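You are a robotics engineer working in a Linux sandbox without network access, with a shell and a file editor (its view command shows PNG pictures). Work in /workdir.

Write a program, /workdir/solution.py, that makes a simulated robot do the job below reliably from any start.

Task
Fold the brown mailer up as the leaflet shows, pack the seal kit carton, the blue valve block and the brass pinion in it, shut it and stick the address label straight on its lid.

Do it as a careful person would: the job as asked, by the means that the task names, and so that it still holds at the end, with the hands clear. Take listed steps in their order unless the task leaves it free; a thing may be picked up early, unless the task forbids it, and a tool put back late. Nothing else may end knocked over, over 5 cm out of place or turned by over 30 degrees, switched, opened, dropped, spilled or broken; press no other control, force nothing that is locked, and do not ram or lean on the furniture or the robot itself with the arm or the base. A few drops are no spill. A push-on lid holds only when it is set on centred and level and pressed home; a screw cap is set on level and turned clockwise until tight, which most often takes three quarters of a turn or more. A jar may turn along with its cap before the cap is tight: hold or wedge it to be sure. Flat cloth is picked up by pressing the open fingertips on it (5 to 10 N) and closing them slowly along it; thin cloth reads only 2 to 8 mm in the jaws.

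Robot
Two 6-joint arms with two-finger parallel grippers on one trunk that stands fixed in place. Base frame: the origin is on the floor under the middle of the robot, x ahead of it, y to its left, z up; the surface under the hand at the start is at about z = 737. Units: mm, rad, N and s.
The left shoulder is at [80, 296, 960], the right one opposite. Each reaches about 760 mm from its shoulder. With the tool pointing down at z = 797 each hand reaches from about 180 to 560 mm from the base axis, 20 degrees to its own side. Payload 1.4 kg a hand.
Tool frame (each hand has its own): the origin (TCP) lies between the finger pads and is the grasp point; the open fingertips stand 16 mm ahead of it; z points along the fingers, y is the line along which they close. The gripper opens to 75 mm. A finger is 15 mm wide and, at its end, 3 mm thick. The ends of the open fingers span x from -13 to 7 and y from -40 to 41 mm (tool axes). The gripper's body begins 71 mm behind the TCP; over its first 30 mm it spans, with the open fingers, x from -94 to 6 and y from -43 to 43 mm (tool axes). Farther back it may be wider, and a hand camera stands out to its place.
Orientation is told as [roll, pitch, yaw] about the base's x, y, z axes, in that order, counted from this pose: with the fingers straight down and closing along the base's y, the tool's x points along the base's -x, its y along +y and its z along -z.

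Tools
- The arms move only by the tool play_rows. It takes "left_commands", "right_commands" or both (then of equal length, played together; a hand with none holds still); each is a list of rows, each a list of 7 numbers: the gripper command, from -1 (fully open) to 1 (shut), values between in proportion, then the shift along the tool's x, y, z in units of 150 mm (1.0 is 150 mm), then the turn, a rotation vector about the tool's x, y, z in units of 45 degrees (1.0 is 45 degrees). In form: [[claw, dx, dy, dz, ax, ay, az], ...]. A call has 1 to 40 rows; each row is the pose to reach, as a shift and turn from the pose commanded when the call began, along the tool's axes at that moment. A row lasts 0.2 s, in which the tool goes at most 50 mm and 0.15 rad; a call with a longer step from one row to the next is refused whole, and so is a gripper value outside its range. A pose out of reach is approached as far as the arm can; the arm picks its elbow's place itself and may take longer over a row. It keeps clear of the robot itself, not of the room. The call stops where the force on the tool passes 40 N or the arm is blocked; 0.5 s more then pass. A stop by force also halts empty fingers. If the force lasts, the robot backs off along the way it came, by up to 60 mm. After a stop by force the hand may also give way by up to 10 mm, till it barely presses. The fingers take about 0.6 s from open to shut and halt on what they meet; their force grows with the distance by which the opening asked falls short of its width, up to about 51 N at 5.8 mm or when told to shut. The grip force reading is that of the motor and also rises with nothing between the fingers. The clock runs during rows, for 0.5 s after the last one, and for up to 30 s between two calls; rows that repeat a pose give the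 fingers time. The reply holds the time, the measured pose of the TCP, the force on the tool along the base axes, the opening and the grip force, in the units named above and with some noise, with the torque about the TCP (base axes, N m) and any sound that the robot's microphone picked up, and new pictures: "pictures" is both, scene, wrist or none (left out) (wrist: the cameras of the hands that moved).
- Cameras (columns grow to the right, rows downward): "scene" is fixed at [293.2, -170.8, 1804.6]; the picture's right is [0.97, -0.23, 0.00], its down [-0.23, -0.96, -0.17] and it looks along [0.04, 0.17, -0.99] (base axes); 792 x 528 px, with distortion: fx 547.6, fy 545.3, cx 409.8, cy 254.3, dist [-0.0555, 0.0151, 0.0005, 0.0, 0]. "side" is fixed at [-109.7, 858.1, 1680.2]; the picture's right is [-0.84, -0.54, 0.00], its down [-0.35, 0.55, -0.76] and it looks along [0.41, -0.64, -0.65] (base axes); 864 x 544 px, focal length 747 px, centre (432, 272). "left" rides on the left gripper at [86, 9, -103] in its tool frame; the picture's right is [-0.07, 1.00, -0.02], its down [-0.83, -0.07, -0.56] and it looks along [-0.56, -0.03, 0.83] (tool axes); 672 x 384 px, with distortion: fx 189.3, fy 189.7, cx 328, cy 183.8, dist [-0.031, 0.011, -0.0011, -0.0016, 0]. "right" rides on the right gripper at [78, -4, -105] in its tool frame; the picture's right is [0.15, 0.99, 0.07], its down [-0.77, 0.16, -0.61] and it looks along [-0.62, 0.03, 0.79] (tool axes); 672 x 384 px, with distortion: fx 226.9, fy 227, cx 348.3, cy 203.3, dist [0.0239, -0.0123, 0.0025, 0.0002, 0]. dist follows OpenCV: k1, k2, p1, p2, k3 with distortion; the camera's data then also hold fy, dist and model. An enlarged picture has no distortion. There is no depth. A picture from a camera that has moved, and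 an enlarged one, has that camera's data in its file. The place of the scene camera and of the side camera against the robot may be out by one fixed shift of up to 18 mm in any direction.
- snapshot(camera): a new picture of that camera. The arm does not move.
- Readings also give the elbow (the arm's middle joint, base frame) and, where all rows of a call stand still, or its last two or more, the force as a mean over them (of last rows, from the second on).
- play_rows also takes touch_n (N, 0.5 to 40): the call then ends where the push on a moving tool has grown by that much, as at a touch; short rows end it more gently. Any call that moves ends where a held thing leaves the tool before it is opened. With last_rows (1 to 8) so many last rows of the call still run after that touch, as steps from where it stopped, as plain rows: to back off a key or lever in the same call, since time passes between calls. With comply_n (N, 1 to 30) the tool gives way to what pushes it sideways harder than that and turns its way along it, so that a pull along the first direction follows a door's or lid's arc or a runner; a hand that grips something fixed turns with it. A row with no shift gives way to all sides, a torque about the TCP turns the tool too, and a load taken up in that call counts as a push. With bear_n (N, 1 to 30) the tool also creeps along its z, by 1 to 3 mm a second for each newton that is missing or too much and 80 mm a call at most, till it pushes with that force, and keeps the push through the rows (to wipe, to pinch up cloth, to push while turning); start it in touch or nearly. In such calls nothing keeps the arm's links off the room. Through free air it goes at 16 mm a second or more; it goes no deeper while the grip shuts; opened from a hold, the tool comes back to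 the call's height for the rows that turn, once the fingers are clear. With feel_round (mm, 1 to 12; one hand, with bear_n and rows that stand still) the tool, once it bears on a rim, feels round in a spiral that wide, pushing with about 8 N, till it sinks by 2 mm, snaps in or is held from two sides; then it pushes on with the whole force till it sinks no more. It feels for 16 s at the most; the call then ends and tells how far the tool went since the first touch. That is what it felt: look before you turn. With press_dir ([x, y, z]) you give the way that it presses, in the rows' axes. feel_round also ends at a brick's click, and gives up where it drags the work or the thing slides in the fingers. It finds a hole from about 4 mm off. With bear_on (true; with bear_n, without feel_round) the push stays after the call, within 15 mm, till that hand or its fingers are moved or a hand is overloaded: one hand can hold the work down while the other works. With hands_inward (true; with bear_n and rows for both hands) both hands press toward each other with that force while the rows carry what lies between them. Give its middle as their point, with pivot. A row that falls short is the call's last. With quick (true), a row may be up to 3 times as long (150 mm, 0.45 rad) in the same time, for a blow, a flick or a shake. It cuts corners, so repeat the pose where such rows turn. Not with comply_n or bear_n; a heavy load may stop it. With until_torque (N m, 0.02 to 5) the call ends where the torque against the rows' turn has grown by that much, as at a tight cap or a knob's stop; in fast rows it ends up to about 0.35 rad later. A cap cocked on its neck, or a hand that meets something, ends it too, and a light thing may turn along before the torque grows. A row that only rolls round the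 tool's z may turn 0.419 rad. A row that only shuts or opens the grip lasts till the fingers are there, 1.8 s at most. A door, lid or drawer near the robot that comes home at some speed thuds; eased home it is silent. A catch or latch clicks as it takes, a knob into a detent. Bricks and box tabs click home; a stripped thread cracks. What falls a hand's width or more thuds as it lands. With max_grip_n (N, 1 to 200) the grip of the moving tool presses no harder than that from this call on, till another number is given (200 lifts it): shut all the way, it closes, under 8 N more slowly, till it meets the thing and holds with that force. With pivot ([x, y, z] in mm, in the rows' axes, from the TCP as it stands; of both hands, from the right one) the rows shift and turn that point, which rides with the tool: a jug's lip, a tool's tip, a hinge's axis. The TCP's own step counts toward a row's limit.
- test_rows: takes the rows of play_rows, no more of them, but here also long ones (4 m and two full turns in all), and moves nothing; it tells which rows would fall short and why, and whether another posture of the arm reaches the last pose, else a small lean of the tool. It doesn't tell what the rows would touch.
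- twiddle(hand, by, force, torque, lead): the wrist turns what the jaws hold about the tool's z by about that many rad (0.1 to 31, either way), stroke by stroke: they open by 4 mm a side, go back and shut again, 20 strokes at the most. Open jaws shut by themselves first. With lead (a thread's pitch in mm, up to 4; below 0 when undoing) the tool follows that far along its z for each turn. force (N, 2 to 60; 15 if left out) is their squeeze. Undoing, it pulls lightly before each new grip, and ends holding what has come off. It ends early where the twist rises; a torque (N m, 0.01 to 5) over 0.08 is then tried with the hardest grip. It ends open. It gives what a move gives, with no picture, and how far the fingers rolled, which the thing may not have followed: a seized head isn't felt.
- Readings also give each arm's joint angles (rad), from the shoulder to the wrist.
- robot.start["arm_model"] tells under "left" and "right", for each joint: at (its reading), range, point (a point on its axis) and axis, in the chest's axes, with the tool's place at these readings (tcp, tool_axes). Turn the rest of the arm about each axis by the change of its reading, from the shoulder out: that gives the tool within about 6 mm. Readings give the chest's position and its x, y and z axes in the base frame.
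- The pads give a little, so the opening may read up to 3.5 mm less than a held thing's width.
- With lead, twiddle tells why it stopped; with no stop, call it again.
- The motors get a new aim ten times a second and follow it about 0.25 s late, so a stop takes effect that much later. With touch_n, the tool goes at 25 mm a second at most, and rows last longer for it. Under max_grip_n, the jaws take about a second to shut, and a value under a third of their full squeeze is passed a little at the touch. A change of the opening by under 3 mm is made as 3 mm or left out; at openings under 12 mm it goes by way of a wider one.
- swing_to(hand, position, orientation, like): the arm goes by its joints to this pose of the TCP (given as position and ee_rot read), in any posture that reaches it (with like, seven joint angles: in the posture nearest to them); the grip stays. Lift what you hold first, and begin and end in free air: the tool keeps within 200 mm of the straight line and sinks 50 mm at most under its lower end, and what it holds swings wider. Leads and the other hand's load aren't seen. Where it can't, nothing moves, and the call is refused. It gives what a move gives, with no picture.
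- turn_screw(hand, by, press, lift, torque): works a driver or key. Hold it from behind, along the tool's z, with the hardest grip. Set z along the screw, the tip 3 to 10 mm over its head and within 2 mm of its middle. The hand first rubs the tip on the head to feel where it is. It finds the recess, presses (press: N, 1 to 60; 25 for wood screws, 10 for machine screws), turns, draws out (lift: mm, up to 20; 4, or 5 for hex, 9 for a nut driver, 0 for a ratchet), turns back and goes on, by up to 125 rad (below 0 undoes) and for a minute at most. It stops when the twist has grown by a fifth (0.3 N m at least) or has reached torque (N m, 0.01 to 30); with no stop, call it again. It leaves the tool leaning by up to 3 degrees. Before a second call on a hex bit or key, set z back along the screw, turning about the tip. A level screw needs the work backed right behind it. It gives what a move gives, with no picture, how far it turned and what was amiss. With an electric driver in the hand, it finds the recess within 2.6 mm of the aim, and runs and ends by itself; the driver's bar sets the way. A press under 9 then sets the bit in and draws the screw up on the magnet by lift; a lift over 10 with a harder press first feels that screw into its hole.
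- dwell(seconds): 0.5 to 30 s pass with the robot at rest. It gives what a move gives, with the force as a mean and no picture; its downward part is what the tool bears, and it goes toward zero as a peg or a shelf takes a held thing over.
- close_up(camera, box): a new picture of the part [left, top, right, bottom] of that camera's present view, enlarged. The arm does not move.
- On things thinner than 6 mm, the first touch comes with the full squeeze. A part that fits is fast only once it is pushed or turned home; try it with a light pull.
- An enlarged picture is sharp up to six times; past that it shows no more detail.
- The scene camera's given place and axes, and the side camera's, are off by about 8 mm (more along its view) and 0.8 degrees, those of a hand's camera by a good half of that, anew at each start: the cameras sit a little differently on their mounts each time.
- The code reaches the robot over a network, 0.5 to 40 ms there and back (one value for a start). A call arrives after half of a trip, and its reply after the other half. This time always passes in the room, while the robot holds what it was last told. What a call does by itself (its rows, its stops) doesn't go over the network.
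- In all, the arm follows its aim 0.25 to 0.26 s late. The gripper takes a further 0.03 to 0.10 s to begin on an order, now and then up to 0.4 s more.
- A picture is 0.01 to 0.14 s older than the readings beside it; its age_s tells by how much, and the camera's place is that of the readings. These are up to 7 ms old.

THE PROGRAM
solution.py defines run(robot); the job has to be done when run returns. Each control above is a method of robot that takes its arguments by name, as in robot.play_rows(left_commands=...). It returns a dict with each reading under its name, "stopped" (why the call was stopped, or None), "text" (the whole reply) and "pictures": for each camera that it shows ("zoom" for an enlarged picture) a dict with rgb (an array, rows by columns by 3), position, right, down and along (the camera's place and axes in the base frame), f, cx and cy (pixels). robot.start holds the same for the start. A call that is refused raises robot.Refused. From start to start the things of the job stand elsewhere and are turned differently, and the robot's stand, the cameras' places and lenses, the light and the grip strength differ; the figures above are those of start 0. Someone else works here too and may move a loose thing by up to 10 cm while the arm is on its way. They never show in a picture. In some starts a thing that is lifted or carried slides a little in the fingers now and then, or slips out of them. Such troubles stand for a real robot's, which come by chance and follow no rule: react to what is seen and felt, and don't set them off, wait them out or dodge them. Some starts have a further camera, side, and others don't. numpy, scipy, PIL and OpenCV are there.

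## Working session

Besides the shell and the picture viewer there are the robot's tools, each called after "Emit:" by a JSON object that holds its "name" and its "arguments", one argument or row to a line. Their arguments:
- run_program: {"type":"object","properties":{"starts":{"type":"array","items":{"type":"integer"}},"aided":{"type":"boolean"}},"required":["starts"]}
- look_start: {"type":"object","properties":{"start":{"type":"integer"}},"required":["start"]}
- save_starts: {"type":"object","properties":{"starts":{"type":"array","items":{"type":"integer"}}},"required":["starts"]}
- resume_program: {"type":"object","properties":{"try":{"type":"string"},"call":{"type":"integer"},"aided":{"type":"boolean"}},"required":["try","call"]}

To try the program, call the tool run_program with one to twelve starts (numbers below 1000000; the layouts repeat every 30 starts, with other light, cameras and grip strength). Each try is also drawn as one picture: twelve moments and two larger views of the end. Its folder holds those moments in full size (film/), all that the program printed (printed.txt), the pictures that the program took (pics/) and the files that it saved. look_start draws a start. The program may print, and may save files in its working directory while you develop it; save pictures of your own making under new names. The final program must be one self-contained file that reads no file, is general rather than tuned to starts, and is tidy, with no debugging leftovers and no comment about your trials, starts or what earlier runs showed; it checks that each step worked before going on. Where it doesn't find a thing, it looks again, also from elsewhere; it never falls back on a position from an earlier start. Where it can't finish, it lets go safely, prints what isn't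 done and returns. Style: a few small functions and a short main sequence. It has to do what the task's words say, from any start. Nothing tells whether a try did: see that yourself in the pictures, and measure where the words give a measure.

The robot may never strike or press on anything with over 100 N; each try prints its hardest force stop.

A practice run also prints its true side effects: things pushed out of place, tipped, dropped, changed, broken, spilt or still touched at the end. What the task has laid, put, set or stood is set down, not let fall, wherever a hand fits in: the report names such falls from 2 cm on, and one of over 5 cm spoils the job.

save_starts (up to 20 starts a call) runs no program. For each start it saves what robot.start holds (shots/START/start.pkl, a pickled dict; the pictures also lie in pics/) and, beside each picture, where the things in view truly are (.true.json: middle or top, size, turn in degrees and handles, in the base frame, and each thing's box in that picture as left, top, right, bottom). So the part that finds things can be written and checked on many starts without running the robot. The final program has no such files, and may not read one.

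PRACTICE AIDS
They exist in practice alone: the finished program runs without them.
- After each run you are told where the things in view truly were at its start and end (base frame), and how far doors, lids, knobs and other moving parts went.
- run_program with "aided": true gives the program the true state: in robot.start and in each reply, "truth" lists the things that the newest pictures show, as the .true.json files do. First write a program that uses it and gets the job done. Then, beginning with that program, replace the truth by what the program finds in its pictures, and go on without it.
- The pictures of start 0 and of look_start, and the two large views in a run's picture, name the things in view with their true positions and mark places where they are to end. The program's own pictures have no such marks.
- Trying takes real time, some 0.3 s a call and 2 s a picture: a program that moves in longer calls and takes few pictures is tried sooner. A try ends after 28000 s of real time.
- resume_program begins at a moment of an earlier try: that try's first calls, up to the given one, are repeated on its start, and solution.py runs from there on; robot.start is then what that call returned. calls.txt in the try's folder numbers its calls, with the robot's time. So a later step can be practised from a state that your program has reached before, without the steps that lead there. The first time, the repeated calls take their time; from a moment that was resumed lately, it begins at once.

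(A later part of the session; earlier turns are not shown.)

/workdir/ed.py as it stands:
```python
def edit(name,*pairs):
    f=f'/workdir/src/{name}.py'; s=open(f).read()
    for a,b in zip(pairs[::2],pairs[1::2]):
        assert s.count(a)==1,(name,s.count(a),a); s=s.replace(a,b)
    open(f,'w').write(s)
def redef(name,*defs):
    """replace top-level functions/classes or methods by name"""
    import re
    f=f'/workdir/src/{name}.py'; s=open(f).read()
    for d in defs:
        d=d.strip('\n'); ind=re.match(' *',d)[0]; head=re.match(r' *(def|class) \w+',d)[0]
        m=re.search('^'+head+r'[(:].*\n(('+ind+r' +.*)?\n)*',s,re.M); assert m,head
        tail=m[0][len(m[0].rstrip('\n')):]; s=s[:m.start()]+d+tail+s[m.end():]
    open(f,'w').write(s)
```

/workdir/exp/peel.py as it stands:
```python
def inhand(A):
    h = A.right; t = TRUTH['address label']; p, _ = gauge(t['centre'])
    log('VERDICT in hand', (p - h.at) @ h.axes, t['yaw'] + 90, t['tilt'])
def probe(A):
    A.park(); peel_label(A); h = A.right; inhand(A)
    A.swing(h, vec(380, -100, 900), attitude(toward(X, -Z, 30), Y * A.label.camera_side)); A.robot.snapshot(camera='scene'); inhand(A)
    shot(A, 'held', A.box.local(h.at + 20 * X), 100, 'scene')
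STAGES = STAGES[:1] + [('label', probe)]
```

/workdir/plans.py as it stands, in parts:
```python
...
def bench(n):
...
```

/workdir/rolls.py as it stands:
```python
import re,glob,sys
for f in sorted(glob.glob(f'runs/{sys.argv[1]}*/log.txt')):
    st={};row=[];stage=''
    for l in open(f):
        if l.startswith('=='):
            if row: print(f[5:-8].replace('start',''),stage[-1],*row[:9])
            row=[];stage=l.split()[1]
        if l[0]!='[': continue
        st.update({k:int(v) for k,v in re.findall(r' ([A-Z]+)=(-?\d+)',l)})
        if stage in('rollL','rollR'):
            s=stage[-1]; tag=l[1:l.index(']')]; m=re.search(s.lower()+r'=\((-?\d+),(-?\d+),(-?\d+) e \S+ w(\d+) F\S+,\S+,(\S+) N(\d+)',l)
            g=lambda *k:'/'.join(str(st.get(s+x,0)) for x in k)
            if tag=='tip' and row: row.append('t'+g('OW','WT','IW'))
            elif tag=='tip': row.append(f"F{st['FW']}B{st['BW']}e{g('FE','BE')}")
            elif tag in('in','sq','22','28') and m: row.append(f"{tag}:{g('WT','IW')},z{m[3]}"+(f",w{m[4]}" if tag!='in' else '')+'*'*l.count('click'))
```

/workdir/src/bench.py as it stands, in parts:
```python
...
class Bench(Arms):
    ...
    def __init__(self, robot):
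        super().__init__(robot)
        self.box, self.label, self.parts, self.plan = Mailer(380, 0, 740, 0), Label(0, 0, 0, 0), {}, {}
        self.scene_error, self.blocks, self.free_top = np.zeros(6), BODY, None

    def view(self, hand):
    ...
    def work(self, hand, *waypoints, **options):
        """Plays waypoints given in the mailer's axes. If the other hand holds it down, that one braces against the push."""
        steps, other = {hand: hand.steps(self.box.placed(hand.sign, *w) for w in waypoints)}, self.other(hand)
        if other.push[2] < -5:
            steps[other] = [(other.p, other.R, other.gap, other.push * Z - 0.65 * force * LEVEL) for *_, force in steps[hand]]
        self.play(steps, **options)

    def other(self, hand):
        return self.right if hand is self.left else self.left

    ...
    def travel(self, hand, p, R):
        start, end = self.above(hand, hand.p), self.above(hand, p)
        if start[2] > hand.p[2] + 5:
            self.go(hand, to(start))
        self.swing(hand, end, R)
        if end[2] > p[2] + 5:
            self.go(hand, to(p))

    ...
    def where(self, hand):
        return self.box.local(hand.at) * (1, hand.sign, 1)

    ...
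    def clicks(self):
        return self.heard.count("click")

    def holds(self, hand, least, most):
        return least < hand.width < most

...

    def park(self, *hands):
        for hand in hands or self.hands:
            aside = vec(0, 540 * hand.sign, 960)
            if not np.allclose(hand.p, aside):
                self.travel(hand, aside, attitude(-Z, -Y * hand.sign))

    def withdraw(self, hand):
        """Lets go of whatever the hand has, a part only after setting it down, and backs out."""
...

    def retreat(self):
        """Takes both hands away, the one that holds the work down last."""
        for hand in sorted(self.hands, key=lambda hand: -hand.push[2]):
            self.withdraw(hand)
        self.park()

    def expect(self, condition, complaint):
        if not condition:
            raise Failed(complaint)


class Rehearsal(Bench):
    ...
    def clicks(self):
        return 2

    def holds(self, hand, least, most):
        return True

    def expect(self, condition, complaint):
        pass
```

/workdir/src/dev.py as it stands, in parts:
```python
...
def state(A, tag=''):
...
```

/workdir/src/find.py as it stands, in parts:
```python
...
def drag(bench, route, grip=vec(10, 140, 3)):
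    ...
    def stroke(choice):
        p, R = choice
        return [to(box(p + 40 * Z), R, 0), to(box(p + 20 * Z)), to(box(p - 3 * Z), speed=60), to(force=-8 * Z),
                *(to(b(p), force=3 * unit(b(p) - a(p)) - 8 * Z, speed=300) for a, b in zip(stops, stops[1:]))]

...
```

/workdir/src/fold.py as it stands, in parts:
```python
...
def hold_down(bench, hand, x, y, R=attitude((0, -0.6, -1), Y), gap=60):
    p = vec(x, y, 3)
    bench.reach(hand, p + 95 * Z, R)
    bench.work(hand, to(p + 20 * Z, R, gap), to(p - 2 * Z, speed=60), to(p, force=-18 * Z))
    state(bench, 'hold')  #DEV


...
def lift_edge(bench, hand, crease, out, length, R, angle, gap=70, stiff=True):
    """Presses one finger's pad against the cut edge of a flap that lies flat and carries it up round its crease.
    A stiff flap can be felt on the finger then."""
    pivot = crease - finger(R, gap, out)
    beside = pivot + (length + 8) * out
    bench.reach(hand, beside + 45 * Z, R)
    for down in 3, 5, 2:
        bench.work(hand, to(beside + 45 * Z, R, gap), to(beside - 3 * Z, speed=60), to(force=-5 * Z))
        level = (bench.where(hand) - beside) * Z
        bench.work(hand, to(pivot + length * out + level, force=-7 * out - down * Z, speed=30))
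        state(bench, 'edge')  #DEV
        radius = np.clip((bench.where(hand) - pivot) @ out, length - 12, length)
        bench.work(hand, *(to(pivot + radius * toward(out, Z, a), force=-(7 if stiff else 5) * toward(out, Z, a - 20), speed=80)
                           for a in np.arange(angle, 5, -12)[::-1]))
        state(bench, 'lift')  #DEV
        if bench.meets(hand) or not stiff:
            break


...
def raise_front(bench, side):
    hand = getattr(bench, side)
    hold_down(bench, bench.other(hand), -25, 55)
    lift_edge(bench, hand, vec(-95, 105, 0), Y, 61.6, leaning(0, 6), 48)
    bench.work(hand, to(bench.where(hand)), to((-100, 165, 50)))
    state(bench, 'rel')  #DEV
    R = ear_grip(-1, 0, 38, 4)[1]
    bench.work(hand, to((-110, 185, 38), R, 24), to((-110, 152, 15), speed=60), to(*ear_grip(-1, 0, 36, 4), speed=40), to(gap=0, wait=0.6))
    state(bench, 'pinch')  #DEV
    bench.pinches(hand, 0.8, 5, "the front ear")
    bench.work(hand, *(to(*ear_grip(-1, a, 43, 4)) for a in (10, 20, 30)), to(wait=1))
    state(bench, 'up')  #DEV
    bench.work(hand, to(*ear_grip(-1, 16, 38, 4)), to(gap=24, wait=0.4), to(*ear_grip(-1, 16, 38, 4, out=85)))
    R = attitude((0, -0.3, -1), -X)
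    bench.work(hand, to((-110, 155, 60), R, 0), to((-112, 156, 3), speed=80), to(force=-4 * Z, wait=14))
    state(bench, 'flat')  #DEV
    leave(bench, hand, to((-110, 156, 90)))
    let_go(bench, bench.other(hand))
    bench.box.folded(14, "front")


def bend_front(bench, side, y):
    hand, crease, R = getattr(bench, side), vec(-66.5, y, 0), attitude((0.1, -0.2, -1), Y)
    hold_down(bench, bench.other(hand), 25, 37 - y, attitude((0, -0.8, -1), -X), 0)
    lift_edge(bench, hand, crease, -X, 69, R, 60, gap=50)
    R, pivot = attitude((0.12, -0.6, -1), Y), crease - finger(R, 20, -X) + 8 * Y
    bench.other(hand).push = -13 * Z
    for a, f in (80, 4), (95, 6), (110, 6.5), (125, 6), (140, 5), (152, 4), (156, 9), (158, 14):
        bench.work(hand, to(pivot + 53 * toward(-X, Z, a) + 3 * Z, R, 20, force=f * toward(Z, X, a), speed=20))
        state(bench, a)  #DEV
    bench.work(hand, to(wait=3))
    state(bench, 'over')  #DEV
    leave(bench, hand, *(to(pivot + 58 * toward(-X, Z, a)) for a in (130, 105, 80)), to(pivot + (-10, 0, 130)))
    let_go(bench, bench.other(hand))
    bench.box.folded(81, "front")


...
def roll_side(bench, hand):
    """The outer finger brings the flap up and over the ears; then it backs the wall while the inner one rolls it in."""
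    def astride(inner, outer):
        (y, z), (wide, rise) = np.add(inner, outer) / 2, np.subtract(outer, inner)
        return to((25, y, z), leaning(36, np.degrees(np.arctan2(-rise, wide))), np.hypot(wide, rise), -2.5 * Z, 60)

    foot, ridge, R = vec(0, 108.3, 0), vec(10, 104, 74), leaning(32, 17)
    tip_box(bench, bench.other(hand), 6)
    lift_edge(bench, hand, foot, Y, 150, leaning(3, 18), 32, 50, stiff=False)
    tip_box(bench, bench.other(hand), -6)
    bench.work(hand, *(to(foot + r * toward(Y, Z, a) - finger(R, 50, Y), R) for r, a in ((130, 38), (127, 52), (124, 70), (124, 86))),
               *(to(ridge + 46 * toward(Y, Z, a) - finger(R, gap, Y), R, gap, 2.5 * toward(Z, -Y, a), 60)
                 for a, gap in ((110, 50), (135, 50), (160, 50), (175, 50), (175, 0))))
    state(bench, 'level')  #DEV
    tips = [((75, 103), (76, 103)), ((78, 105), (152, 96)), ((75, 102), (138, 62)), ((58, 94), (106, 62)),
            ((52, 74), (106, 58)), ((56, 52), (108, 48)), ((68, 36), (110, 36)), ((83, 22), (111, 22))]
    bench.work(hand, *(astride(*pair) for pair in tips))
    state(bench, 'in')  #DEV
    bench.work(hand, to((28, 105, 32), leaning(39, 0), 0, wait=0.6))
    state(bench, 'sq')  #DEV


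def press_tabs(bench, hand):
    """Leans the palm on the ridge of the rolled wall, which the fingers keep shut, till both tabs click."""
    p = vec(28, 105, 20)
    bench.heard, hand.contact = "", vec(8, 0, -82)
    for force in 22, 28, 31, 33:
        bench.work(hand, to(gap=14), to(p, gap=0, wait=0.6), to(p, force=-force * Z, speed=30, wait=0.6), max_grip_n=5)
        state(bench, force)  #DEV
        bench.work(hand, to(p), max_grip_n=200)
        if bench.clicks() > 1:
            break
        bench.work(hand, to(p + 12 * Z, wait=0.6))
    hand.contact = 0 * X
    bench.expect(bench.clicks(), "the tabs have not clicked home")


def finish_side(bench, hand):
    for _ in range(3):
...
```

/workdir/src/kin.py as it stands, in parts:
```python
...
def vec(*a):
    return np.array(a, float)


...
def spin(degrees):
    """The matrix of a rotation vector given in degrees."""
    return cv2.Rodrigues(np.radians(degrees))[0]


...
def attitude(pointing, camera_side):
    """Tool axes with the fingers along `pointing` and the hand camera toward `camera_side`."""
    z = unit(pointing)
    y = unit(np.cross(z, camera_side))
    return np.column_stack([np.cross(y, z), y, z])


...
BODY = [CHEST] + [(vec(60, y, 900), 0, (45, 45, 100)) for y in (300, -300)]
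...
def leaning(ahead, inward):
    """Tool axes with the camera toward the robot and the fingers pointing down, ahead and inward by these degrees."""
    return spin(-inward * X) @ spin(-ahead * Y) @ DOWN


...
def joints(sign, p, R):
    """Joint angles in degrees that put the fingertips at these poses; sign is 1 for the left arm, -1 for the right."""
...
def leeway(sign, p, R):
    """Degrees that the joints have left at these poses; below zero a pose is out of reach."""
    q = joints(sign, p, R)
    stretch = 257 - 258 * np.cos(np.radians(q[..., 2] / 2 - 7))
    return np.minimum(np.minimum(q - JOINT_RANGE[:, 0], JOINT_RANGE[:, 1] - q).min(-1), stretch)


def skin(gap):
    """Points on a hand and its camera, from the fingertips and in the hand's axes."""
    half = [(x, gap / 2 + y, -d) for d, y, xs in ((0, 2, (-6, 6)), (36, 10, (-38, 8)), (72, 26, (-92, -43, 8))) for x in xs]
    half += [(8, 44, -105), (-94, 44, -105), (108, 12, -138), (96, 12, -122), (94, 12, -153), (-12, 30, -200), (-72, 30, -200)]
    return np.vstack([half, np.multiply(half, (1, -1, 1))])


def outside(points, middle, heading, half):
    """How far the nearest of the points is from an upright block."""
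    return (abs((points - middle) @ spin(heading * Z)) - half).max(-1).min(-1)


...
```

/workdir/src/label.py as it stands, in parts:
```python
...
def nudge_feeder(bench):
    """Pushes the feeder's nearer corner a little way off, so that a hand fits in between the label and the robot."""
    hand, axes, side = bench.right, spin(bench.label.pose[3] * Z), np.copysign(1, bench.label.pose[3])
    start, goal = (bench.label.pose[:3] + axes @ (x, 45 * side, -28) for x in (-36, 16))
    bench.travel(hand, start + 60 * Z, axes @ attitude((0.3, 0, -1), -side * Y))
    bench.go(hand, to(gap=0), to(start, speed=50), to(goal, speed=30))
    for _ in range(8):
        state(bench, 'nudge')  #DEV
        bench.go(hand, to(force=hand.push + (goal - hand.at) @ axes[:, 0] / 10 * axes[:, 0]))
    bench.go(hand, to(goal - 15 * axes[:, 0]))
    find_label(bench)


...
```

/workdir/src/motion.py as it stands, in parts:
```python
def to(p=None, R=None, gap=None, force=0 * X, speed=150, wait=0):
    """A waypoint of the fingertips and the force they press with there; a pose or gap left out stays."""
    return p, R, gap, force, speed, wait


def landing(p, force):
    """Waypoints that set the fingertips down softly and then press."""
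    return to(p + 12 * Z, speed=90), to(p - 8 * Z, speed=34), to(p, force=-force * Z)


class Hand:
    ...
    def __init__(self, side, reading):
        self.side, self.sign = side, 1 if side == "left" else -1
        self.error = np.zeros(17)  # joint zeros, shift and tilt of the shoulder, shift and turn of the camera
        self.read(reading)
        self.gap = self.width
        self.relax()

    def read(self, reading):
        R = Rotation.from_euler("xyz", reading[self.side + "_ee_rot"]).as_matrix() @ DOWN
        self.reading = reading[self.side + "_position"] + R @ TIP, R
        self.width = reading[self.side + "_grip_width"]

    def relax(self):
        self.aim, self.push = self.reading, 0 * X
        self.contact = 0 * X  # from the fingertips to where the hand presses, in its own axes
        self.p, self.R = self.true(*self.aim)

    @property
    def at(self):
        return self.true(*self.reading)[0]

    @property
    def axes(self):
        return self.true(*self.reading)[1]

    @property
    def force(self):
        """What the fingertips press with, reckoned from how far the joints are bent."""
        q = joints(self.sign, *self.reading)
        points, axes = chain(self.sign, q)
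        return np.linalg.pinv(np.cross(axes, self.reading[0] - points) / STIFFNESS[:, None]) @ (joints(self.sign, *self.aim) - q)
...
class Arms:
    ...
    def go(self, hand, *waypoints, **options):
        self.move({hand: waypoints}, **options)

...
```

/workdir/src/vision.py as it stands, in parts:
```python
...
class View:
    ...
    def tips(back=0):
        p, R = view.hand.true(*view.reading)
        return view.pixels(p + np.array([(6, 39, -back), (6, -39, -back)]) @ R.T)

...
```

```bash
cd /workdir && ls runs/075_start68 | head -30; grep -h -o "stopped in row.*" runs/07*/calls.txt | cut -c1-400 | sort | uniq -c | sort -rn | head; head -c 600 runs/075_start68/calls.txt; ./lg 075_start68 bend earL 220 | head -40; ./lg 075_start67 rollR carton 220 | head -30
```

```text
calls.txt
ck_bearL.pkl
ck_bearR.pkl
ck_bend.pkl
ck_earL.pkl
ck_earR.pkl
ck_front.pkl
ck_layout.pkl
ck_rollL.pkl
ck_setup.pkl
ck_survey.pkl
film
film.png
k01.pkl
k02.pkl
k03.pkl
k04.pkl
k05.pkl
k06.pkl
k07.pkl
k08.pkl
k09.pkl
k10.pkl
k11.pkl
k12.pkl
k13.pkl
k14.pkl
k15.pkl
k16.pkl
k17.pkl
1 1.7 s swing_to
2 4.2 s swing_to
3 4.2 s snapshot
4 5.5 s play_rows
5 7.5 s swing_to
6 7.5 s snapshot
7 8.5 s swing_to
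8 8.5 s snapshot
9 9.6 s swing_to
10 9.6 s snapshot
11 10.9 s swing_to
12 10.9 s snapshot
13 11.9 s swing_to
14 12.0 s snapshot
15 13.0 s swing_to
16 13.0 s snapshot
17 15.2 s swing_to
18 15.9 s play_rows
19 17.9 s swing_to
20 18.0 s snapshot
21 19.0 s swing_to
22 19.0 s snapshot
23 20.1 s swing_to
24 20.1 s snapshot
25 21.4 s swing_to
26 21.4 s snapshot
27 22.4 s swing_to
28 22.4 s snapshot
29 23.5 s swing_to
30 23.5 s snapshot
31 25.6 s swing_to
32 25.7 s close_up
33 29.0 s#### 075_start68
== bend call 184
 loc k11 0.87 [383. 188. 10.] err [0.3 0.3 0.8] F=7
[hold] 294 l=(25,-1,0 e -0,-4,3 w0 F0.3,-0.4,-18.3 N15)
[edge] 300 l=(21,-3,1 e 4,-2,2 w0 F-3.8,-0.1,-18.3 N19) r=(-105,-43,-0 e -5,1,-2 w51 F5.5,-0.2,-2.8 N16)
[lift] 302 l=(23,-3,1 e 2,-2,2 w0 F-2.9,-0.1,-18.3 N17) r=(-82,-43,44 e 9,1,14 w50 F5.1,-1.3,-0.6 N18) FW=48
[80] 303 l=(25,-2,2 e -0,-3,1 w0 F-2.2,-0.6,-13.7 N12) r=(-59,-45,57 e -7,-5,-1 w21 F2.8,-1.2,2.4 N5) box=377,191,741,11,0 FW=79
[95] 305 r=(-42,-46,60 e -10,-4,-3 w21 F3.9,-1.2,0.7 N6) FW=94
[110] 306 r=(-36,-46,59 e -3,-4,-5 w21 F5.2,-1.0,-2.5 N10) FW=100
[125] 308 r=(-27,-45,58 e 1,-5,-10 w21 F5.0,0.1,-6.1 N10) FW=110 ROW=-3 RWT=2
[140] 309 l=(26,-2,4 e -1,-3,-1 w0 F-1.8,-1.0,-14.6 N13) r=(-22,-44,52 e 6,-6,-14 w21 F4.8,0.5,-8.4 N8) box=377,191,743,11,1 FW=117
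NOTE 2 3 stopped in row 2 (left hand): the force on the tool passed its limit at 40 N (the readings are from after the stop); the commanded pose is now the mea
RETRY Failed('stopped in row 2 (left hand): the force on the tool passed its limit at 40 N (the readings are from after the stop); the c carry_out:1570 bend_front:1031
[exc] 310 l=(28,-4,5 e 0,0,0 w0 F0.0,0.0,0.0 N0) r=(-28,-45,45 e 0,0,0 w20 F0.0,0.0,0.0 N2) box=410,201,741,14,0 FW=75 ROW=0

 loc k12 0.74 [430. 200. 16.] err [0.8 0.4 0.7] F=10
[drag] 332 l=(-22,129,2 e -6,-2,1 w0 F-2.9,-0.9,-8.0 N8) r=(-54,-157,1 e -7,6,2 w0 F-4.3,-0.2,-7.1 N11) box=387,188,741,12,0 FW=61
[drag] 334 l=(-27,128,2 e -7,-4,1 w0 F-2.9,-1.2,-8.2 N10) r=(-62,-157,-0 e -7,18,3 w0 F-4.3,1.7,-8.4 N11) box=382,186,741,11,0
 loc k13 0.75 [392. 183. 12.] err [0.8 0.3 0.8] F=10
[hold] 351 l=(27,0,1 e -2,-5,2 w0 F0.3,-0.9,-18.9 N19) r=(-527,-627,218 e -2,-3,1 w14 F-0.2,-0.4,1.6 N6)
[edge] 358 l=(22,-2,0 e 3,-3,3 w0 F-3.8,0,-18.2 N15) r=(-97,-43,-4 e -13,1,-0 w50 F4.7,0.1,-1.9 N16) FW=93
[lift] 360 l=(24,-2,0 e 1,-3,3 w0 F-3.0,0.1,-18.0 N18) r=(-79,-46,33 e 8,4,19 w50 F5.1,-0.6,0.5 N11) box=385,186,741,13,0 FW=100
[80] 361 l=(27,-3,2 e -2,-2,1 w0 F-2.5,0,-13.2 N10) r=(-62,-51,52 e -4,1,4 w20 F3.4,-0.1,2.3 N5) FW=98
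[95] 363 r=(-51,-51,54 e -1,1,3 w19 F5.2,-0.5,0.6 N8) FW=109 ROW=-3
[110] 364 l=(27,-3,3 e -2,-2,-0 w0 F-3.6,-0.8,-14.3 N8) r=(-42,-50,52 e 3,0,2 w19 F5.8,-0.3,-2.0 N15) box=386,186,743,13,1 FW=118 RFE=10
[125] 366 l=(27,-2,2 e -2,-3,1 w0 F-2.9,-0.6,-13.6 N14) r=(-8,-53,52 e -18,3,-5 w20 F1.9,-0.2,-2.7 N13) box=386,186,741,13,0 FW=128 RFE=1 ROW=0
[140] 367 r=(-6,-53,45 e -10,3,-7 w20 F1.5,0.5,-4.9 N6) FW=135
[152] 368 l=(29,-2,1 e -4,-3,2 w0 F-1.2,-0.3,-13.2 N13) r=(-4,-52,42 e -5,2,-13 w20 F2.0,1.9,-7.6 N14) FW=138 LFE=-5 RFE=-5
[156] 369 r=(-0,-53,38 e -8,3,-13 w20 F3.1,1.5,-11.9 N16) FW=142 LFE=-14 RFE=-15
[158] 370 l=(27,-2,1 e -2,-3,2 w0 F-3.1,-0.5,-13.4 N14) r=(3,-54,34 e -10,4,-10 w20 F3.8,0.7,-15.5 N15) FW=147 LFE=-26 RFE=-28
[over] 373 l=(29,-2,1 e -4,-3,2 w0 F-0.1,-0.4,-13.2 N12) r=(-3,-49,37 e -4,-1,-14 w20 F0.8,1.7,-4.1 N5) FW=144 LFE=-22 RFE=-24
 loc k14 0.84 [396. 183. 14.] err [0.8 0.2 0.7] F=83
 stray 0
== earL call 243
#### 075_start67
== rollR call 324
 loc k26 0.78 [422. 17. -1.] err [0.2 0. -0.3] F=88 B=89 L=1 RFE=85 RBE=86
[wall] 564 l=(27,104,24 e 1,1,-2 w9 F1.1,-0.3,-1.8 N2) LLW=16
[shift] 566 l=(33,106,25 e -11,-2,-6 w9 F-1.3,-0.8,0.2 N6) box=399,5,736,1,1
 loc k27 0.79 [386. 3. -1.] err [0.6 0.5 -0.7] F=89 B=89 L=1 RFE=85 RBE=86
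[wall] 576 l=(24,104,20 e 4,1,2 w9 F1.2,0.0,-10.1 N11) box=395,5,735,-1,0 RBE=84
[tip] 577 l=(24,107,21 e 4,0,2 w9 F1.4,-0.3,-10.5 N10) box=394,6,744,-1,5
[edge] 582 l=(24,104,21 e 4,3,1 w9 F1.8,-4.8,-11.1 N10) r=(-1,-226,11 e 1,-9,-4 w51 F0.3,5.3,-4.0 N6) ROW=-5 RWT=-2
[lift] 584 r=(-1,-202,81 e 1,-3,2 w50 F-0.3,3.7,0.7 N4) RIW=12 ROW=12 RWT=13
[tip] 585 l=(24,105,20 e 4,0,2 w9 F1.1,0.5,-10.3 N11) r=(-1,-194,82 e 1,-10,0 w50 F-0.3,2.0,0.8 N2) box=395,6,736,-1,1 RIW=10 ROW=25 RWT=11
[level] 590 r=(6,-58,74 e 4,-1,4 w0 F-0.6,-0.7,-0.4 N4) box=395,6,734,-1,0 RBE=89 RFE=90 ROW=84 RWT=92
[in] 596 r=(24,-97,23 e 1,0,-1 w28 F1.1,0.0,-3.5 N4) RIW=71 ROW=89
[sq] 597 r=(24,-103,25 e 4,-2,7 w8 F-1.6,-1.0,4.3 N5) RIW=111 RWT=69
[22] 600 r=(23,-104,16 e 5,-1,4 w12 F5.7,-0.3,-19.2 N20) RIW=107
NOTE 2 3 stopped in row 2 (right hand): the force on the tool passed its limit at 40 N (the readings are from after the stop); the commanded pose is now the me
RETRY Failed('stopped in row 2 (right hand): the force on the tool passed its limit at 40 N (the readings are from after the stop); the carry_out:1570 second_side:1157 finish_side:1142 press_tabs:1127
[exc] 601 l=(27,106,22 e 0,0,0 w9 F0.0,0.0,0.0 N1) r=(27,-104,20 e 0,0,0 w9 F0.0,0.0,0.0 N1) box=397,7,735,0,0 RIW=111

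 loc k28 0.00 [386. 3. -1.] err [298.5 496.5 79.3] F=88 B=89 L=1 RFE=85 RBE=85
 loc k29 0.00 [434. -123. -36.] err [346.9 370.5 44.3] F=88 B=89 L=1 RFE=85 RBE=85
 loc k30 0.03 [664. -13. 20.] err [576.9 481.5 99.6] F=88 B=88 L=-1 RFE=85 RBE=85
RETRY Failed('the mailer is not to be seen as it should be') carry_out:1565 locate:618
[exc] 613 l=(-392,532,223 e 0,0,2 w22 F0.3,0.1,1.4 N2) r=(-380,-547,221 e 1,-0,4 w23 F0.6,0.0,2.9 N4) box=96,-493,925,-80,50 RIW=95 RWT=72

 loc k31 0.00 [386. 3. -1.] err [319.5 482.5 71.3] F=88 B=89 L=1 RFE=85 RBE=85
 loc k32 0.00 [434. -123. -36.] err [367.9 356.5 36.3] F=88 B=89 L=1 RFE=85 RBE=85
 loc k33 0.04 [665. -14. 20.] err [598.9 466. 91.6] F=88 B=89 L=-0 RFE=85 RBE=85
EXC Failed('the mailer is not to be seen as it should be') carry_out:1565 locate:618
[exc] 622 l=(-392,534,226 e -0,-1,-0 w36 F-0.1,0.2,-0.5 N3) r=(-380,-548,225 e 1,1,0 w37 F0.4,-0.2,0.2 N6) box=75,-478,907,-72,61 L=-2 RIW=84 RWT=64
```

```bash
cd /workdir && ./lg 075_start81 rollR carton 220 | head -24; python3 rolls.py 075; ./lg 075_start68 bearL rollR 200 | head -48
```

```text
#### 075_start81
== rollR call 320
 loc k27 0.88 [346. 117. -5.] err [1.4 0.1 -0.5] F=87 B=90 L=-0 RFE=85 RBE=87
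[wall] 562 l=(28,106,23 e -0,-1,-1 w9 F1.1,0,-1.8 N2)
[shift] 565 l=(28,105,23 e 1,-0,-2 w9 F2.1,-0.1,-4.0 N3) box=415,142,736,14,0
 loc k28 0.89 [408. 140. 14.] err [0.6 -0.5 0.1] F=87 B=90 L=-0 RFE=85 RBE=88
[wall] 574 l=(26,106,21 e 2,-1,1 w9 F0.3,-0.1,-10.7 N14) LWT=89
[tip] 575 l=(26,108,22 e 2,-0,1 w9 F0.6,-0.8,-11.0 N10) box=415,142,746,14,5
[edge] 581 l=(26,105,22 e 2,2,0 w9 F0.5,-4.9,-11.1 N9) r=(0,-226,10 e -0,-9,-3 w51 F0.0,5.5,-3.1 N7) ROW=-6
[lift] 583 r=(-1,-207,79 e 1,2,4 w51 F-0.3,4.5,0.1 N5) RIW=13 ROW=8 RWT=14
[tip] 584 l=(25,106,21 e 3,-1,1 w9 F0.4,0.2,-10.9 N8) r=(-1,-197,81 e 1,-8,1 w50 F-0.3,3.5,0.2 N7) box=414,143,736,14,0 ROW=22
[level] 589 r=(6,-56,72 e 4,-3,6 w0 F-0.5,-0.5,-0.3 N6) RFE=89 RIW=11 ROW=85 RWT=93
[in] 594 r=(26,-95,29 e -1,-2,-7 w28 F2.1,1.0,-5.3 N5) RBE=90 RIW=59 ROW=90 RWT=100
[sq] 596 r=(27,-100,33 e 1,-5,-1 w15 F1.0,-1.1,-0.3 N1) RIW=97 RWT=75
[tip] 600 l=(27,109,22 e 1,-2,1 w9 F0.5,-1.1,-11.0 N12) r=(-38,-230,158 e -2,-0,2 w30 F-0.8,-0.3,1.6 N2) box=415,144,745,14,5 RIW=51 RWT=54
[edge] 606 l=(27,106,22 e 1,1,0 w9 F0.5,-5.1,-11.0 N11) r=(-6,-200,14 e 6,-35,-7 w50 F0.3,1.4,-2.1 N9) RBE=86 ROW=50
[lift] 607 r=(-4,-177,79 e 4,-25,2 w50 F-0.1,-0.8,1.2 N2)
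[tip] 608 l=(27,106,22 e 1,-1,0 w9 F0.1,0.1,-10.5 N10) box=415,143,737,14,0
[level] 613 r=(-2,-65,59 e 12,6,19 w0 F-0.5,-0.4,1.4 N4) ROW=47
[in] 618 r=(15,-99,14 e 10,2,8 w28 F1.4,0.2,-2.0 N2) ROW=16
[sq] 620 r=(17,-107,16 e 11,2,16 w2 F-0.3,-0.6,3.8 N5) RBE=89 RIW=48 RWT=50
[tip] 624 l=(27,109,22 e 1,-1,0 w9 F0.6,-1.0,-11.1 N10) r=(-39,-230,159 e -1,-0,1 w30 F-0.6,0.1,0.9 N2) box=415,144,746,14,5 BW=91 FW=90
[edge] 630 l=(27,106,22 e 1,2,0 w9 F0.5,-5.0,-10.7 N11) r=(-2,-203,11 e 2,-32,-4 w50 F-0.1,1.4,-1.5 N4) RFE=83
[lift] 631 r=(-2,-179,79 e 2,-23,2 w50 F0.0,-0.4,0.9 N2) RBE=86 RFE=85 ROW=27
075_14 L F84B90e88/87 t22/13/12 in:99/62,z27 sq:78/102,z30,w9 22:84/96,z15,w10**
075_14 R F88B90e89/90 t24/11/10 in:99/60,z28 sq:72/108,z29,w8 22:80/100,z25,w9**
075_15 L F84B88e88/88 t23/13/12 in:81/82,z26 sq:69/111,z28,w9 22:69/108,z16,w12 28:80/100,z13,w9**
075_15 R F87B88e88/84 t24/12/11 in:99/62,z26 sq:70/110,z29,w8 22:85/96,z13,w9**
075_17 L F84B89e88/88 t22/12/12 in:98/62,z26 sq:71/110,z29,w9 22:80/100,z22,w9**
075_17 R F87B89e90/90 t24/12/11 in:99/61,z28 sq:72/108,z31,w8 22:80/100,z24,w9**
075_61 L F84B88e87/88 t24/11/11 in:92/68,z27 sq:70/110,z28,w9 22:80/100,z23,w9**
075_61 R F87B88e89/90 t26/11/11 in:99/62,z27 sq:72/108,z30,w8 22:82/98,z13,w9**
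075_62 L F84B88e88/88 t25/12/12 in:89/74,z23 sq:73/107,z23,w9 22:80/100,z19,w9**
075_62 R F87B88e83/86 t24/12/11 in:99/61,z26 sq:74/106,z28,w9 22:90/90,z17,w9**
075_66 L F84B90e89/88 t25/11/12 in:99/62,z26 sq:77/103,z28,w9 22:88/92,z15,w11**
075_66 R F88B90e87/85 t24/13/14 in:99/61,z29 sq:77/103,z31,w9 22:80/100,z25,w9**
075_67 L F82B88e89/88 t24/11/10 in:78/86,z25 sq:74/107,z26,w9 22:74/105,z22,w9 28:77/103,z16,w9
075_69 L F83B88e90/88 t26/11/10 in:90/74,z26 sq:70/110,z29,w9 22:79/101,z16,w10 28:79/101,z14,w9
075_69 R F87B88e86/85 t26/11/10 in:99/60,z26 sq:77/104,z29,w9 22:80/100,z23,w9**
075_70 L F83B88e88/88 t25/11/10 in:99/62,z29 sq:76/104,z31,w9 22:81/100,z26,w9**
075_70 R F88B88e89/90 t26/11/10 in:98/61,z28 sq:72/108,z31,w9 22:81/100,z21,w9**
075_76 L F83B88e88/89 t26/11/10 in:74/89,z23 sq:68/112,z24,w9 22:71/109,z19,w9 28:80/100,z12,w10**
075_76 R F88B90e89/85 t25/12/12 in:99/59,z28 sq:71/109,z32,w8 22:71/109,z25,w9 28:82/99,z10,w9**
075_81 L F82B88e88/89 t22/14/14 in:95/66,z24 sq:69/111,z27,w8 22:69/107,z17,w12 28:91/90,z10,w9**
#### 075_start68
== bearL call 300
 loc k22 0.90 [362. 201. -19.] err [0.1 -0.4 0.7] F=83 LFE=86 RFE=85 RBE=87
[wall] 490 r=(-72,-60,47 e -0,0,-1 w2 F-0.3,0,-0.2 N1) box=350,206,741,-20,0
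[shift] 493 r=(-71,-59,47 e 2,0,-1 w2 F0,0.3,-0.6 N9) box=367,227,741,-15,0
 loc k23 0.91 [377. 224. -15.] err [0.5 -0.1 0. ] F=84 LFE=86 RFE=85 RBE=87
[hold] 503 r=(32,-62,1 e -2,7,2 w59 F-1.2,-1.0,-18.5 N19) RBE=90 RFE=86
[edge] 509 l=(92,127,5 e -2,5,-2 w70 F-0.5,-5.7,-3.6 N9) r=(30,-59,2 e -0,4,1 w59 F-0.9,3.0,-18.3 N20)
[lift] 510 l=(89,84,44 e 1,14,9 w70 F-0.2,-3.3,-1.1 N8) LBE=72
[85] 511 l=(88,95,46 e 2,6,4 w16 F0.4,-0.8,1.6 N2) r=(32,-61,1 e -2,6,2 w59 F-1.1,-0.1,-18.5 N18) LBE=94
[110] 512 l=(89,81,45 e 1,1,3 w16 F0.2,-1.1,0.6 N9) LBE=110
[130] 513 l=(89,69,38 e 1,-1,2 w16 F0.3,-1.2,-0.5 N4) LBE=127
[148] 515 l=(89,63,33 e 1,-5,-4 w17 F0.6,-1.7,-3.4 N5) LBE=136
[160] 515 l=(89,62,32 e 1,-8,-12 w18 F1.2,-1.7,-6.8 N7) LBE=138
 loc k24 0.92 [376. 224. -15.] err [0.4 -0.2 -0. ] F=84 LFE=86 LBE=80 RFE=85 RBE=87
 stray 0
== rollL call 323
 loc k25 0.92 [376. 224. -15.] err [0.4 -0.1 -0. ] F=84 LFE=86 LBE=80 RFE=85 RBE=87
[wall] 532 r=(-71,-61,49 e -1,1,-3 w3 F-0.2,0.5,-1.1 N1) box=365,228,741,-16,0
[shift] 534 r=(-70,-57,50 e -5,-6,-8 w3 F-0.5,-0.2,-1.6 N8) box=353,209,744,-20,2
 loc k26 0.91 [360. 202. -19.] err [0.5 0.1 -0.1] F=84 LFE=87 LBE=79 RFE=85 RBE=87
[pinch] 545 l=(106,106,40 e -2,-0,-1 w2 F-0.2,0.4,-6.1 N10) r=(-42,-229,160 e -0,-2,0 w30 F-0.1,-0.4,0.7 N2) box=350,206,741,-20,0 LBE=88
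[46] 547 l=(65,105,55 e 0,1,1 w2 F0.7,0.2,-5.7 N7) BW=45
NOTE 2 11 right hand : row 2 (row 2: joint 4 at its end (1 is at the shoulder); short by 2.0 mm and 0.087 rad)
[pinch] 553 r=(72,-107,61 e -7,1,-6 w2 F-4.4,-1.5,-6.1 N8)
[ahead] 555 l=(59,105,54 e 6,2,1 w2 F5.8,1.0,-11.5 N11) r=(60,-109,63 e 6,2,-8 w2 F-2.9,-0.6,-7.9 N10) box=370,196,741,-18,0 BW=43
[91] 562 l=(-40,227,161 e -0,3,-1 w30 F-0.2,0.1,-0.2 N4) r=(35,-107,50 e -7,1,-11 w2 F-2.6,-0.6,-9.0 N9) box=373,197,741,-20,0 BW=90
[tip] 562 r=(34,-112,49 e -6,2,-10 w2 F-2.5,0.1,-9.8 N9) box=373,196,751,-20,5 ROW=5
[edge] 567 l=(2,225,11 e -2,10,-3 w51 F-0.9,-5.0,-3.8 N13) r=(32,-110,48 e -4,-0,-9 w2 F-2.6,4.2,-9.6 N10) LOW=-6 LWT=-2
[lift] 569 l=(-4,201,78 e 4,2,4 w50 F0.3,-4.1,0.5 N7) r=(33,-112,47 e -5,2,-8 w2 F-2.9,3.1,-9.7 N10) box=371,194,750,-18,5 LBE=78 LIW=15 LOW=5 LWT=19
[tip] 570 l=(-5,189,79 e 5,14,3 w50 F0.1,-2.4,1.0 N12) r=(34,-109,49 e -7,2,-10 w2 F-2.5,-0.3,-9.2 N12) box=371,194,742,-18,1 LOW=12 LWT=29 RBE=90 ROW=1
[level] 575 l=(-0,55,70 e 10,3,8 w0 F-0.2,0,0.3 N3)
[in] 580 l=(14,94,15 e 11,3,7 w28 F1.2,0.2,-2.5 N2) LBE=86 LOW=0 LWT=24
[sq] 582 l=(12,103,18 e 16,2,14 w2 F0.1,-1.1,5.0 N3) box=369,194,742,-17,0 LBE=88 LIW=1
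[tip] 587 l=(-41,230,161 e 1,0,-1 w30 F0.2,-0.2,-0.5 N2) r=(36,-112,48 e -8,2,-9 w2 F-3.0,0.2,-9.5 N9) box=368,193,751,-16,5 BW=92 RBE=92 ROW=5
[edge] 592 l=(0,213,12 e -0,22,-3 w50 F-1.1,-3.6,-3.3 N7) r=(32,-109,47 e -4,-1,-8 w2 F-3.0,4.1,-9.3 N12) box=367,193,749,-15,4 LBE=78 LOW=-8 LWT=19
[lift] 594 l=(-8,178,77 e 8,23,4 w50 F0.4,-0.2,1.6 N6) box=365,194,751,-15,5 LFE=87 LIW=9 LOW=1 LWT=45
[tip] 595 r=(35,-106,49 e -7,-1,-10 w2 F-3.0,-1.0,-8.7 N11) box=365,195,743,-15,1 LOW=7 RBE=94 ROW=1
[level] 600 l=(-0,55,71 e 10,3,7 w0 F0.2,-0.3,-0.6 N3) box=368,196,741,-16,0 RBE=92
[in] 605 l=(16,93,16 e 9,4,6 w28 F1.2,0.0,-2.5 N2) box=373,197,741,-18,0 LBE=88 LFE=89 LOW=0 LWT=24 RBE=90
[sq] 607 l=(12,104,18 e 16,1,14 w2 F0.2,-1.5,4.7 N2) r=(36,-107,48 e -8,1,-9 w2 F-3.6,-0.5,-8.9 N7) box=371,194,742,-17,0 LIW=2
[tip] 611 l=(-40,228,161 e -0,2,-1 w30 F0.2,-0.4,-0.3 N2) r=(37,-112,48 e -9,1,-9 w2 F-3.4,0.0,-9.2 N9) box=369,193,751,-16,6 RBE=92 ROW=6
[edge] 616 l=(-1,212,12 e 1,23,-3 w50 F-0.9,-3.3,-3.3 N7) r=(33,-109,47 e -5,-1,-8 w2 F-3.1,4.2,-9.2 N9) LBE=78 LOW=-9 LWT=20
[lift] 618 l=(-7,176,78 e 7,26,3 w50 F0.3,0.1,1.4 N11) box=367,194,752,-15,6 LIW=9 LOW=1 LWT=46
[tip] 619 r=(35,-105,49 e -7,-1,-10 w2 F-3.0,-0.8,-8.8 N12) box=367,195,744,-15,2 LOW=8 RBE=94 ROW=2
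[level] 624 l=(0,56,71 e 10,2,7 w0 F0,-0.1,-0.1 N5) box=369,195,742,-16,1 RBE=92
[in] 629 l=(14,94,16 e 11,3,6 w28 F1.3,0,-2.4 N2) box=373,196,742,-18,1 LBE=88 LOW=-1 LWT=24 RBE=90
[sq] 630 l=(13,103,18 e 15,2,14 w2 F-0.7,-1.8,6.3 N3) r=(37,-107,48 e -9,1,-9 w2 F-3.7,-0.7,-8.8 N7) box=371,194,742,-17,1 LIW=2
```

```bash
cd /workdir && cp -r src old/src_080 && python3 - <<'E'
exec(open('/workdir/ed.py').read())
edit('fold',
'''    bench.work(hand, to(p + 20 * Z, R, gap), to(p - 2 * Z, speed=60), to(p, force=-18 * Z))''',
'''    bench.work(hand, to(p + 30 * Z, R, gap), *landing(p, 18))''',
'''to(beside + 45 * Z, R, gap), to(beside - 3 * Z, speed=60), to(force=-5 * Z))''',
'''to(beside + 45 * Z, R, gap), *landing(beside, 6))''',
'''to((-112, 156, 3), speed=80), to(force=-4 * Z, wait=14))''',
'''*landing(vec(-112, 156, 3), 4), to(force=None, wait=3))''',
'''    bench.other(hand).push = -13 * Z
    for a, f in (80, 4), (95, 6), (110, 6.5), (125, 6), (140, 5), (152, 4), (156, 9), (158, 14):
''',
'''    for a, f in (80, 4), (95, 6), (110, 6.5), (125, 6), (140, 5), (152, 4), (156, 9), (158, 14):
        bench.other(hand).push = np.interp(a, (80, 110), (-13, -9)) * Z
''',
'''((68, 36), (110, 36)), ((83, 22), (111, 22))]
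    bench.work(hand, *(astride(*pair) for pair in tips))
    state(bench, 'in')  #DEV
    bench.work(hand, to((28, 105, 32), leaning(39, 0), 0, wait=0.6))
    state(bench, 'sq')  #DEV
''',
'''((68, 36), (110, 36)), ((83, 22), (111, 22))]
    for first in 0, -1, -2, -2:
        bench.work(hand, *(astride(*pair) for pair in tips[first:]))
        state(bench, 'in')  #DEV
        bench.work(hand, to((28, 105, max(32, bench.where(hand)[2] + 7)), leaning(39, 0), 0, wait=0.6))
        state(bench, 'sq')  #DEV
        if bench.holds(hand, -1, 13):
            break
''')
redef('fold','''
def press_tabs(bench, hand):
    """Leans the palm on the ridge of the rolled wall, which the fingers keep shut, till both tabs click."""
    p, bench.heard = vec(28, 105, 20), ""
    for force in 22, 28, 28, 31, 31, 33:
        hand.contact = vec(8, 0, -82)
        with suppress(Failed):
            bench.work(hand, to(gap=14), to(p, leaning(39, 0), 0, wait=0.6), to(force=-force * Z, wait=0.6), to(force=-12 * Z), max_grip_n=5)
        state(bench, force)  #DEV
        bench.work(hand, to(p), max_grip_n=200)
        if bench.clicks() > 1:
            break
        bench.work(hand, to(p + 12 * Z, wait=0.6))
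    hand.contact = 0 * X
    bench.expect(bench.clicks(), "the tabs have not clicked home")
''')
edit('bench',
'''        self.scene_error, self.blocks, self.free_top = np.zeros(6), BODY, None
''','''        self.scene_error, self.blocks, self.free_top, self.busy = np.zeros(6), BODY, None, "left"
''',
'''        if other.push[2] < -5:
''','''        self.busy = hand.side
        if other.push[2] < -5:
''')
redef('bench','''
    def park(self, *hands):
        for hand in hands or self.hands:
            if not hand.parked:
                self.travel(hand, *hand.rest)
''','''
    def retreat(self):
        """Takes both hands away, the one that holds the work last."""
        for hand in sorted(self.hands, key=lambda hand: hand.side != self.busy):
            if not hand.parked:
                self.withdraw(hand)
        self.park()
''')
edit('motion','''        self.read(reading)
        self.gap = self.width
''','''        self.rest = vec(0, 540 * self.sign, 960), attitude(-Z, -Y * self.sign)
        self.read(reading)
        self.gap = self.width
''','''    @property
    def force(self):''','''    @property
    def parked(self):
        return np.linalg.norm(self.p - self.rest[0]) < 20

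    @property
    def force(self):''')
edit('find','''to(box(p + 40 * Z), R, 0), to(box(p + 20 * Z)), to(box(p - 3 * Z), speed=60), to(force=-8 * Z),''','''to(box(p + 40 * Z), R, 0), *landing(box(p), 8),''')
edit('label','''    bench.travel(hand, start + 60 * Z, axes @ attitude((0.3, 0, -1), -side * Y))
    bench.go(hand, to(gap=0), to(start, speed=50), to(goal, speed=30))''','''    bench.go(hand, to(gap=0))
    bench.travel(hand, start + 60 * Z, axes @ attitude((0.25, 0, -1), -side * Y))
    bench.go(hand, to(start, speed=50), to(goal, speed=30))''')
E
cat > /tmp/n.py <<'E'
exec(''.join(open(f'/workdir/src/{n}.py').read() for n in 'kin motion model vision bench'.split()))
import pickle
pose=vec(246,-406,817,-18); axes=spin(pose[3]*Z); side=-1
start, goal = (pose[:3] + axes @ (x, 45 * side, -28) for x in (-36, 16))
for lean in (0,.1,.2,.25,.3,.4):
  for cs in (1,-1):
    R=axes @ attitude((lean, 0, -1), cs * Y)
    print(lean,cs,[ (round(float(leeway(-1,p,R))), round(float(min(outside(p+skin(0)@R.T,*b) for b in BODY)))) for p in (start+90*Z,start+60*Z,start,goal)], joints(-1,start,R).round())
E
python3 /tmp/n.py
```

```text
0 1 [(32, 41), (38, 38), (30, 23), (40, 55)] [-55.   4. 145.  31.   0.  53.]
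0 -1 [(13, 41), (13, 33), (13, 27), (16, 50)] [ -33.   -4.  153.   31.    0. -105.]
0.1 1 [(35, 41), (34, 34), (26, 16), (35, 45)] [-58.   0. 149.  26.   4.  50.]
0.1 -1 [(11, 41), (11, 31), (11, 25), (15, 40)] [ -35.  -10.  158.   27.    2. -107.]
0.2 1 [(35, 41), (30, 31), (22, 10), (30, 36)] [-61.  -3. 153.  22.   8.  47.]
0.2 -1 [(10, 41), (10, 30), (10, 20), (15, 32)] [ -37.  -16.  163.   22.    4. -108.]
0.25 1 [(33, 41), (28, 30), (20, 7), (28, 32)] [-63.  -5. 155.  19.  10.  46.]
0.25 -1 [(9, 41), (9, 30), (9, 18), (14, 30)] [ -38.  -18.  165.   20.    5. -109.]
0.3 1 [(31, 41), (26, 28), (18, 6), (26, 28)] [-65.  -6. 157.  17.  12.  44.]
0.3 -1 [(8, 41), (8, 29), (7, 15), (14, 29)] [ -39.  -21.  168.   18.    6. -110.]
0.4 1 [(28, 41), (23, 26), (14, 4), (21, 21)] [-69.  -7. 161.  13.  17.  41.]
0.4 -1 [(6, 41), (6, 24), (3, 9), (12, 27)] [ -42.  -26.  172.   14.    9. -112.]
```

```bash
cd /workdir && python3 - <<'E'
exec(open('/workdir/ed.py').read())
edit('label','attitude((0.25, 0, -1), -side * Y)','attitude((0.08, 0, -1), -side * Y)')
E
./mk exp/peel.py
```

```text
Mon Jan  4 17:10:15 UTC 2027
```

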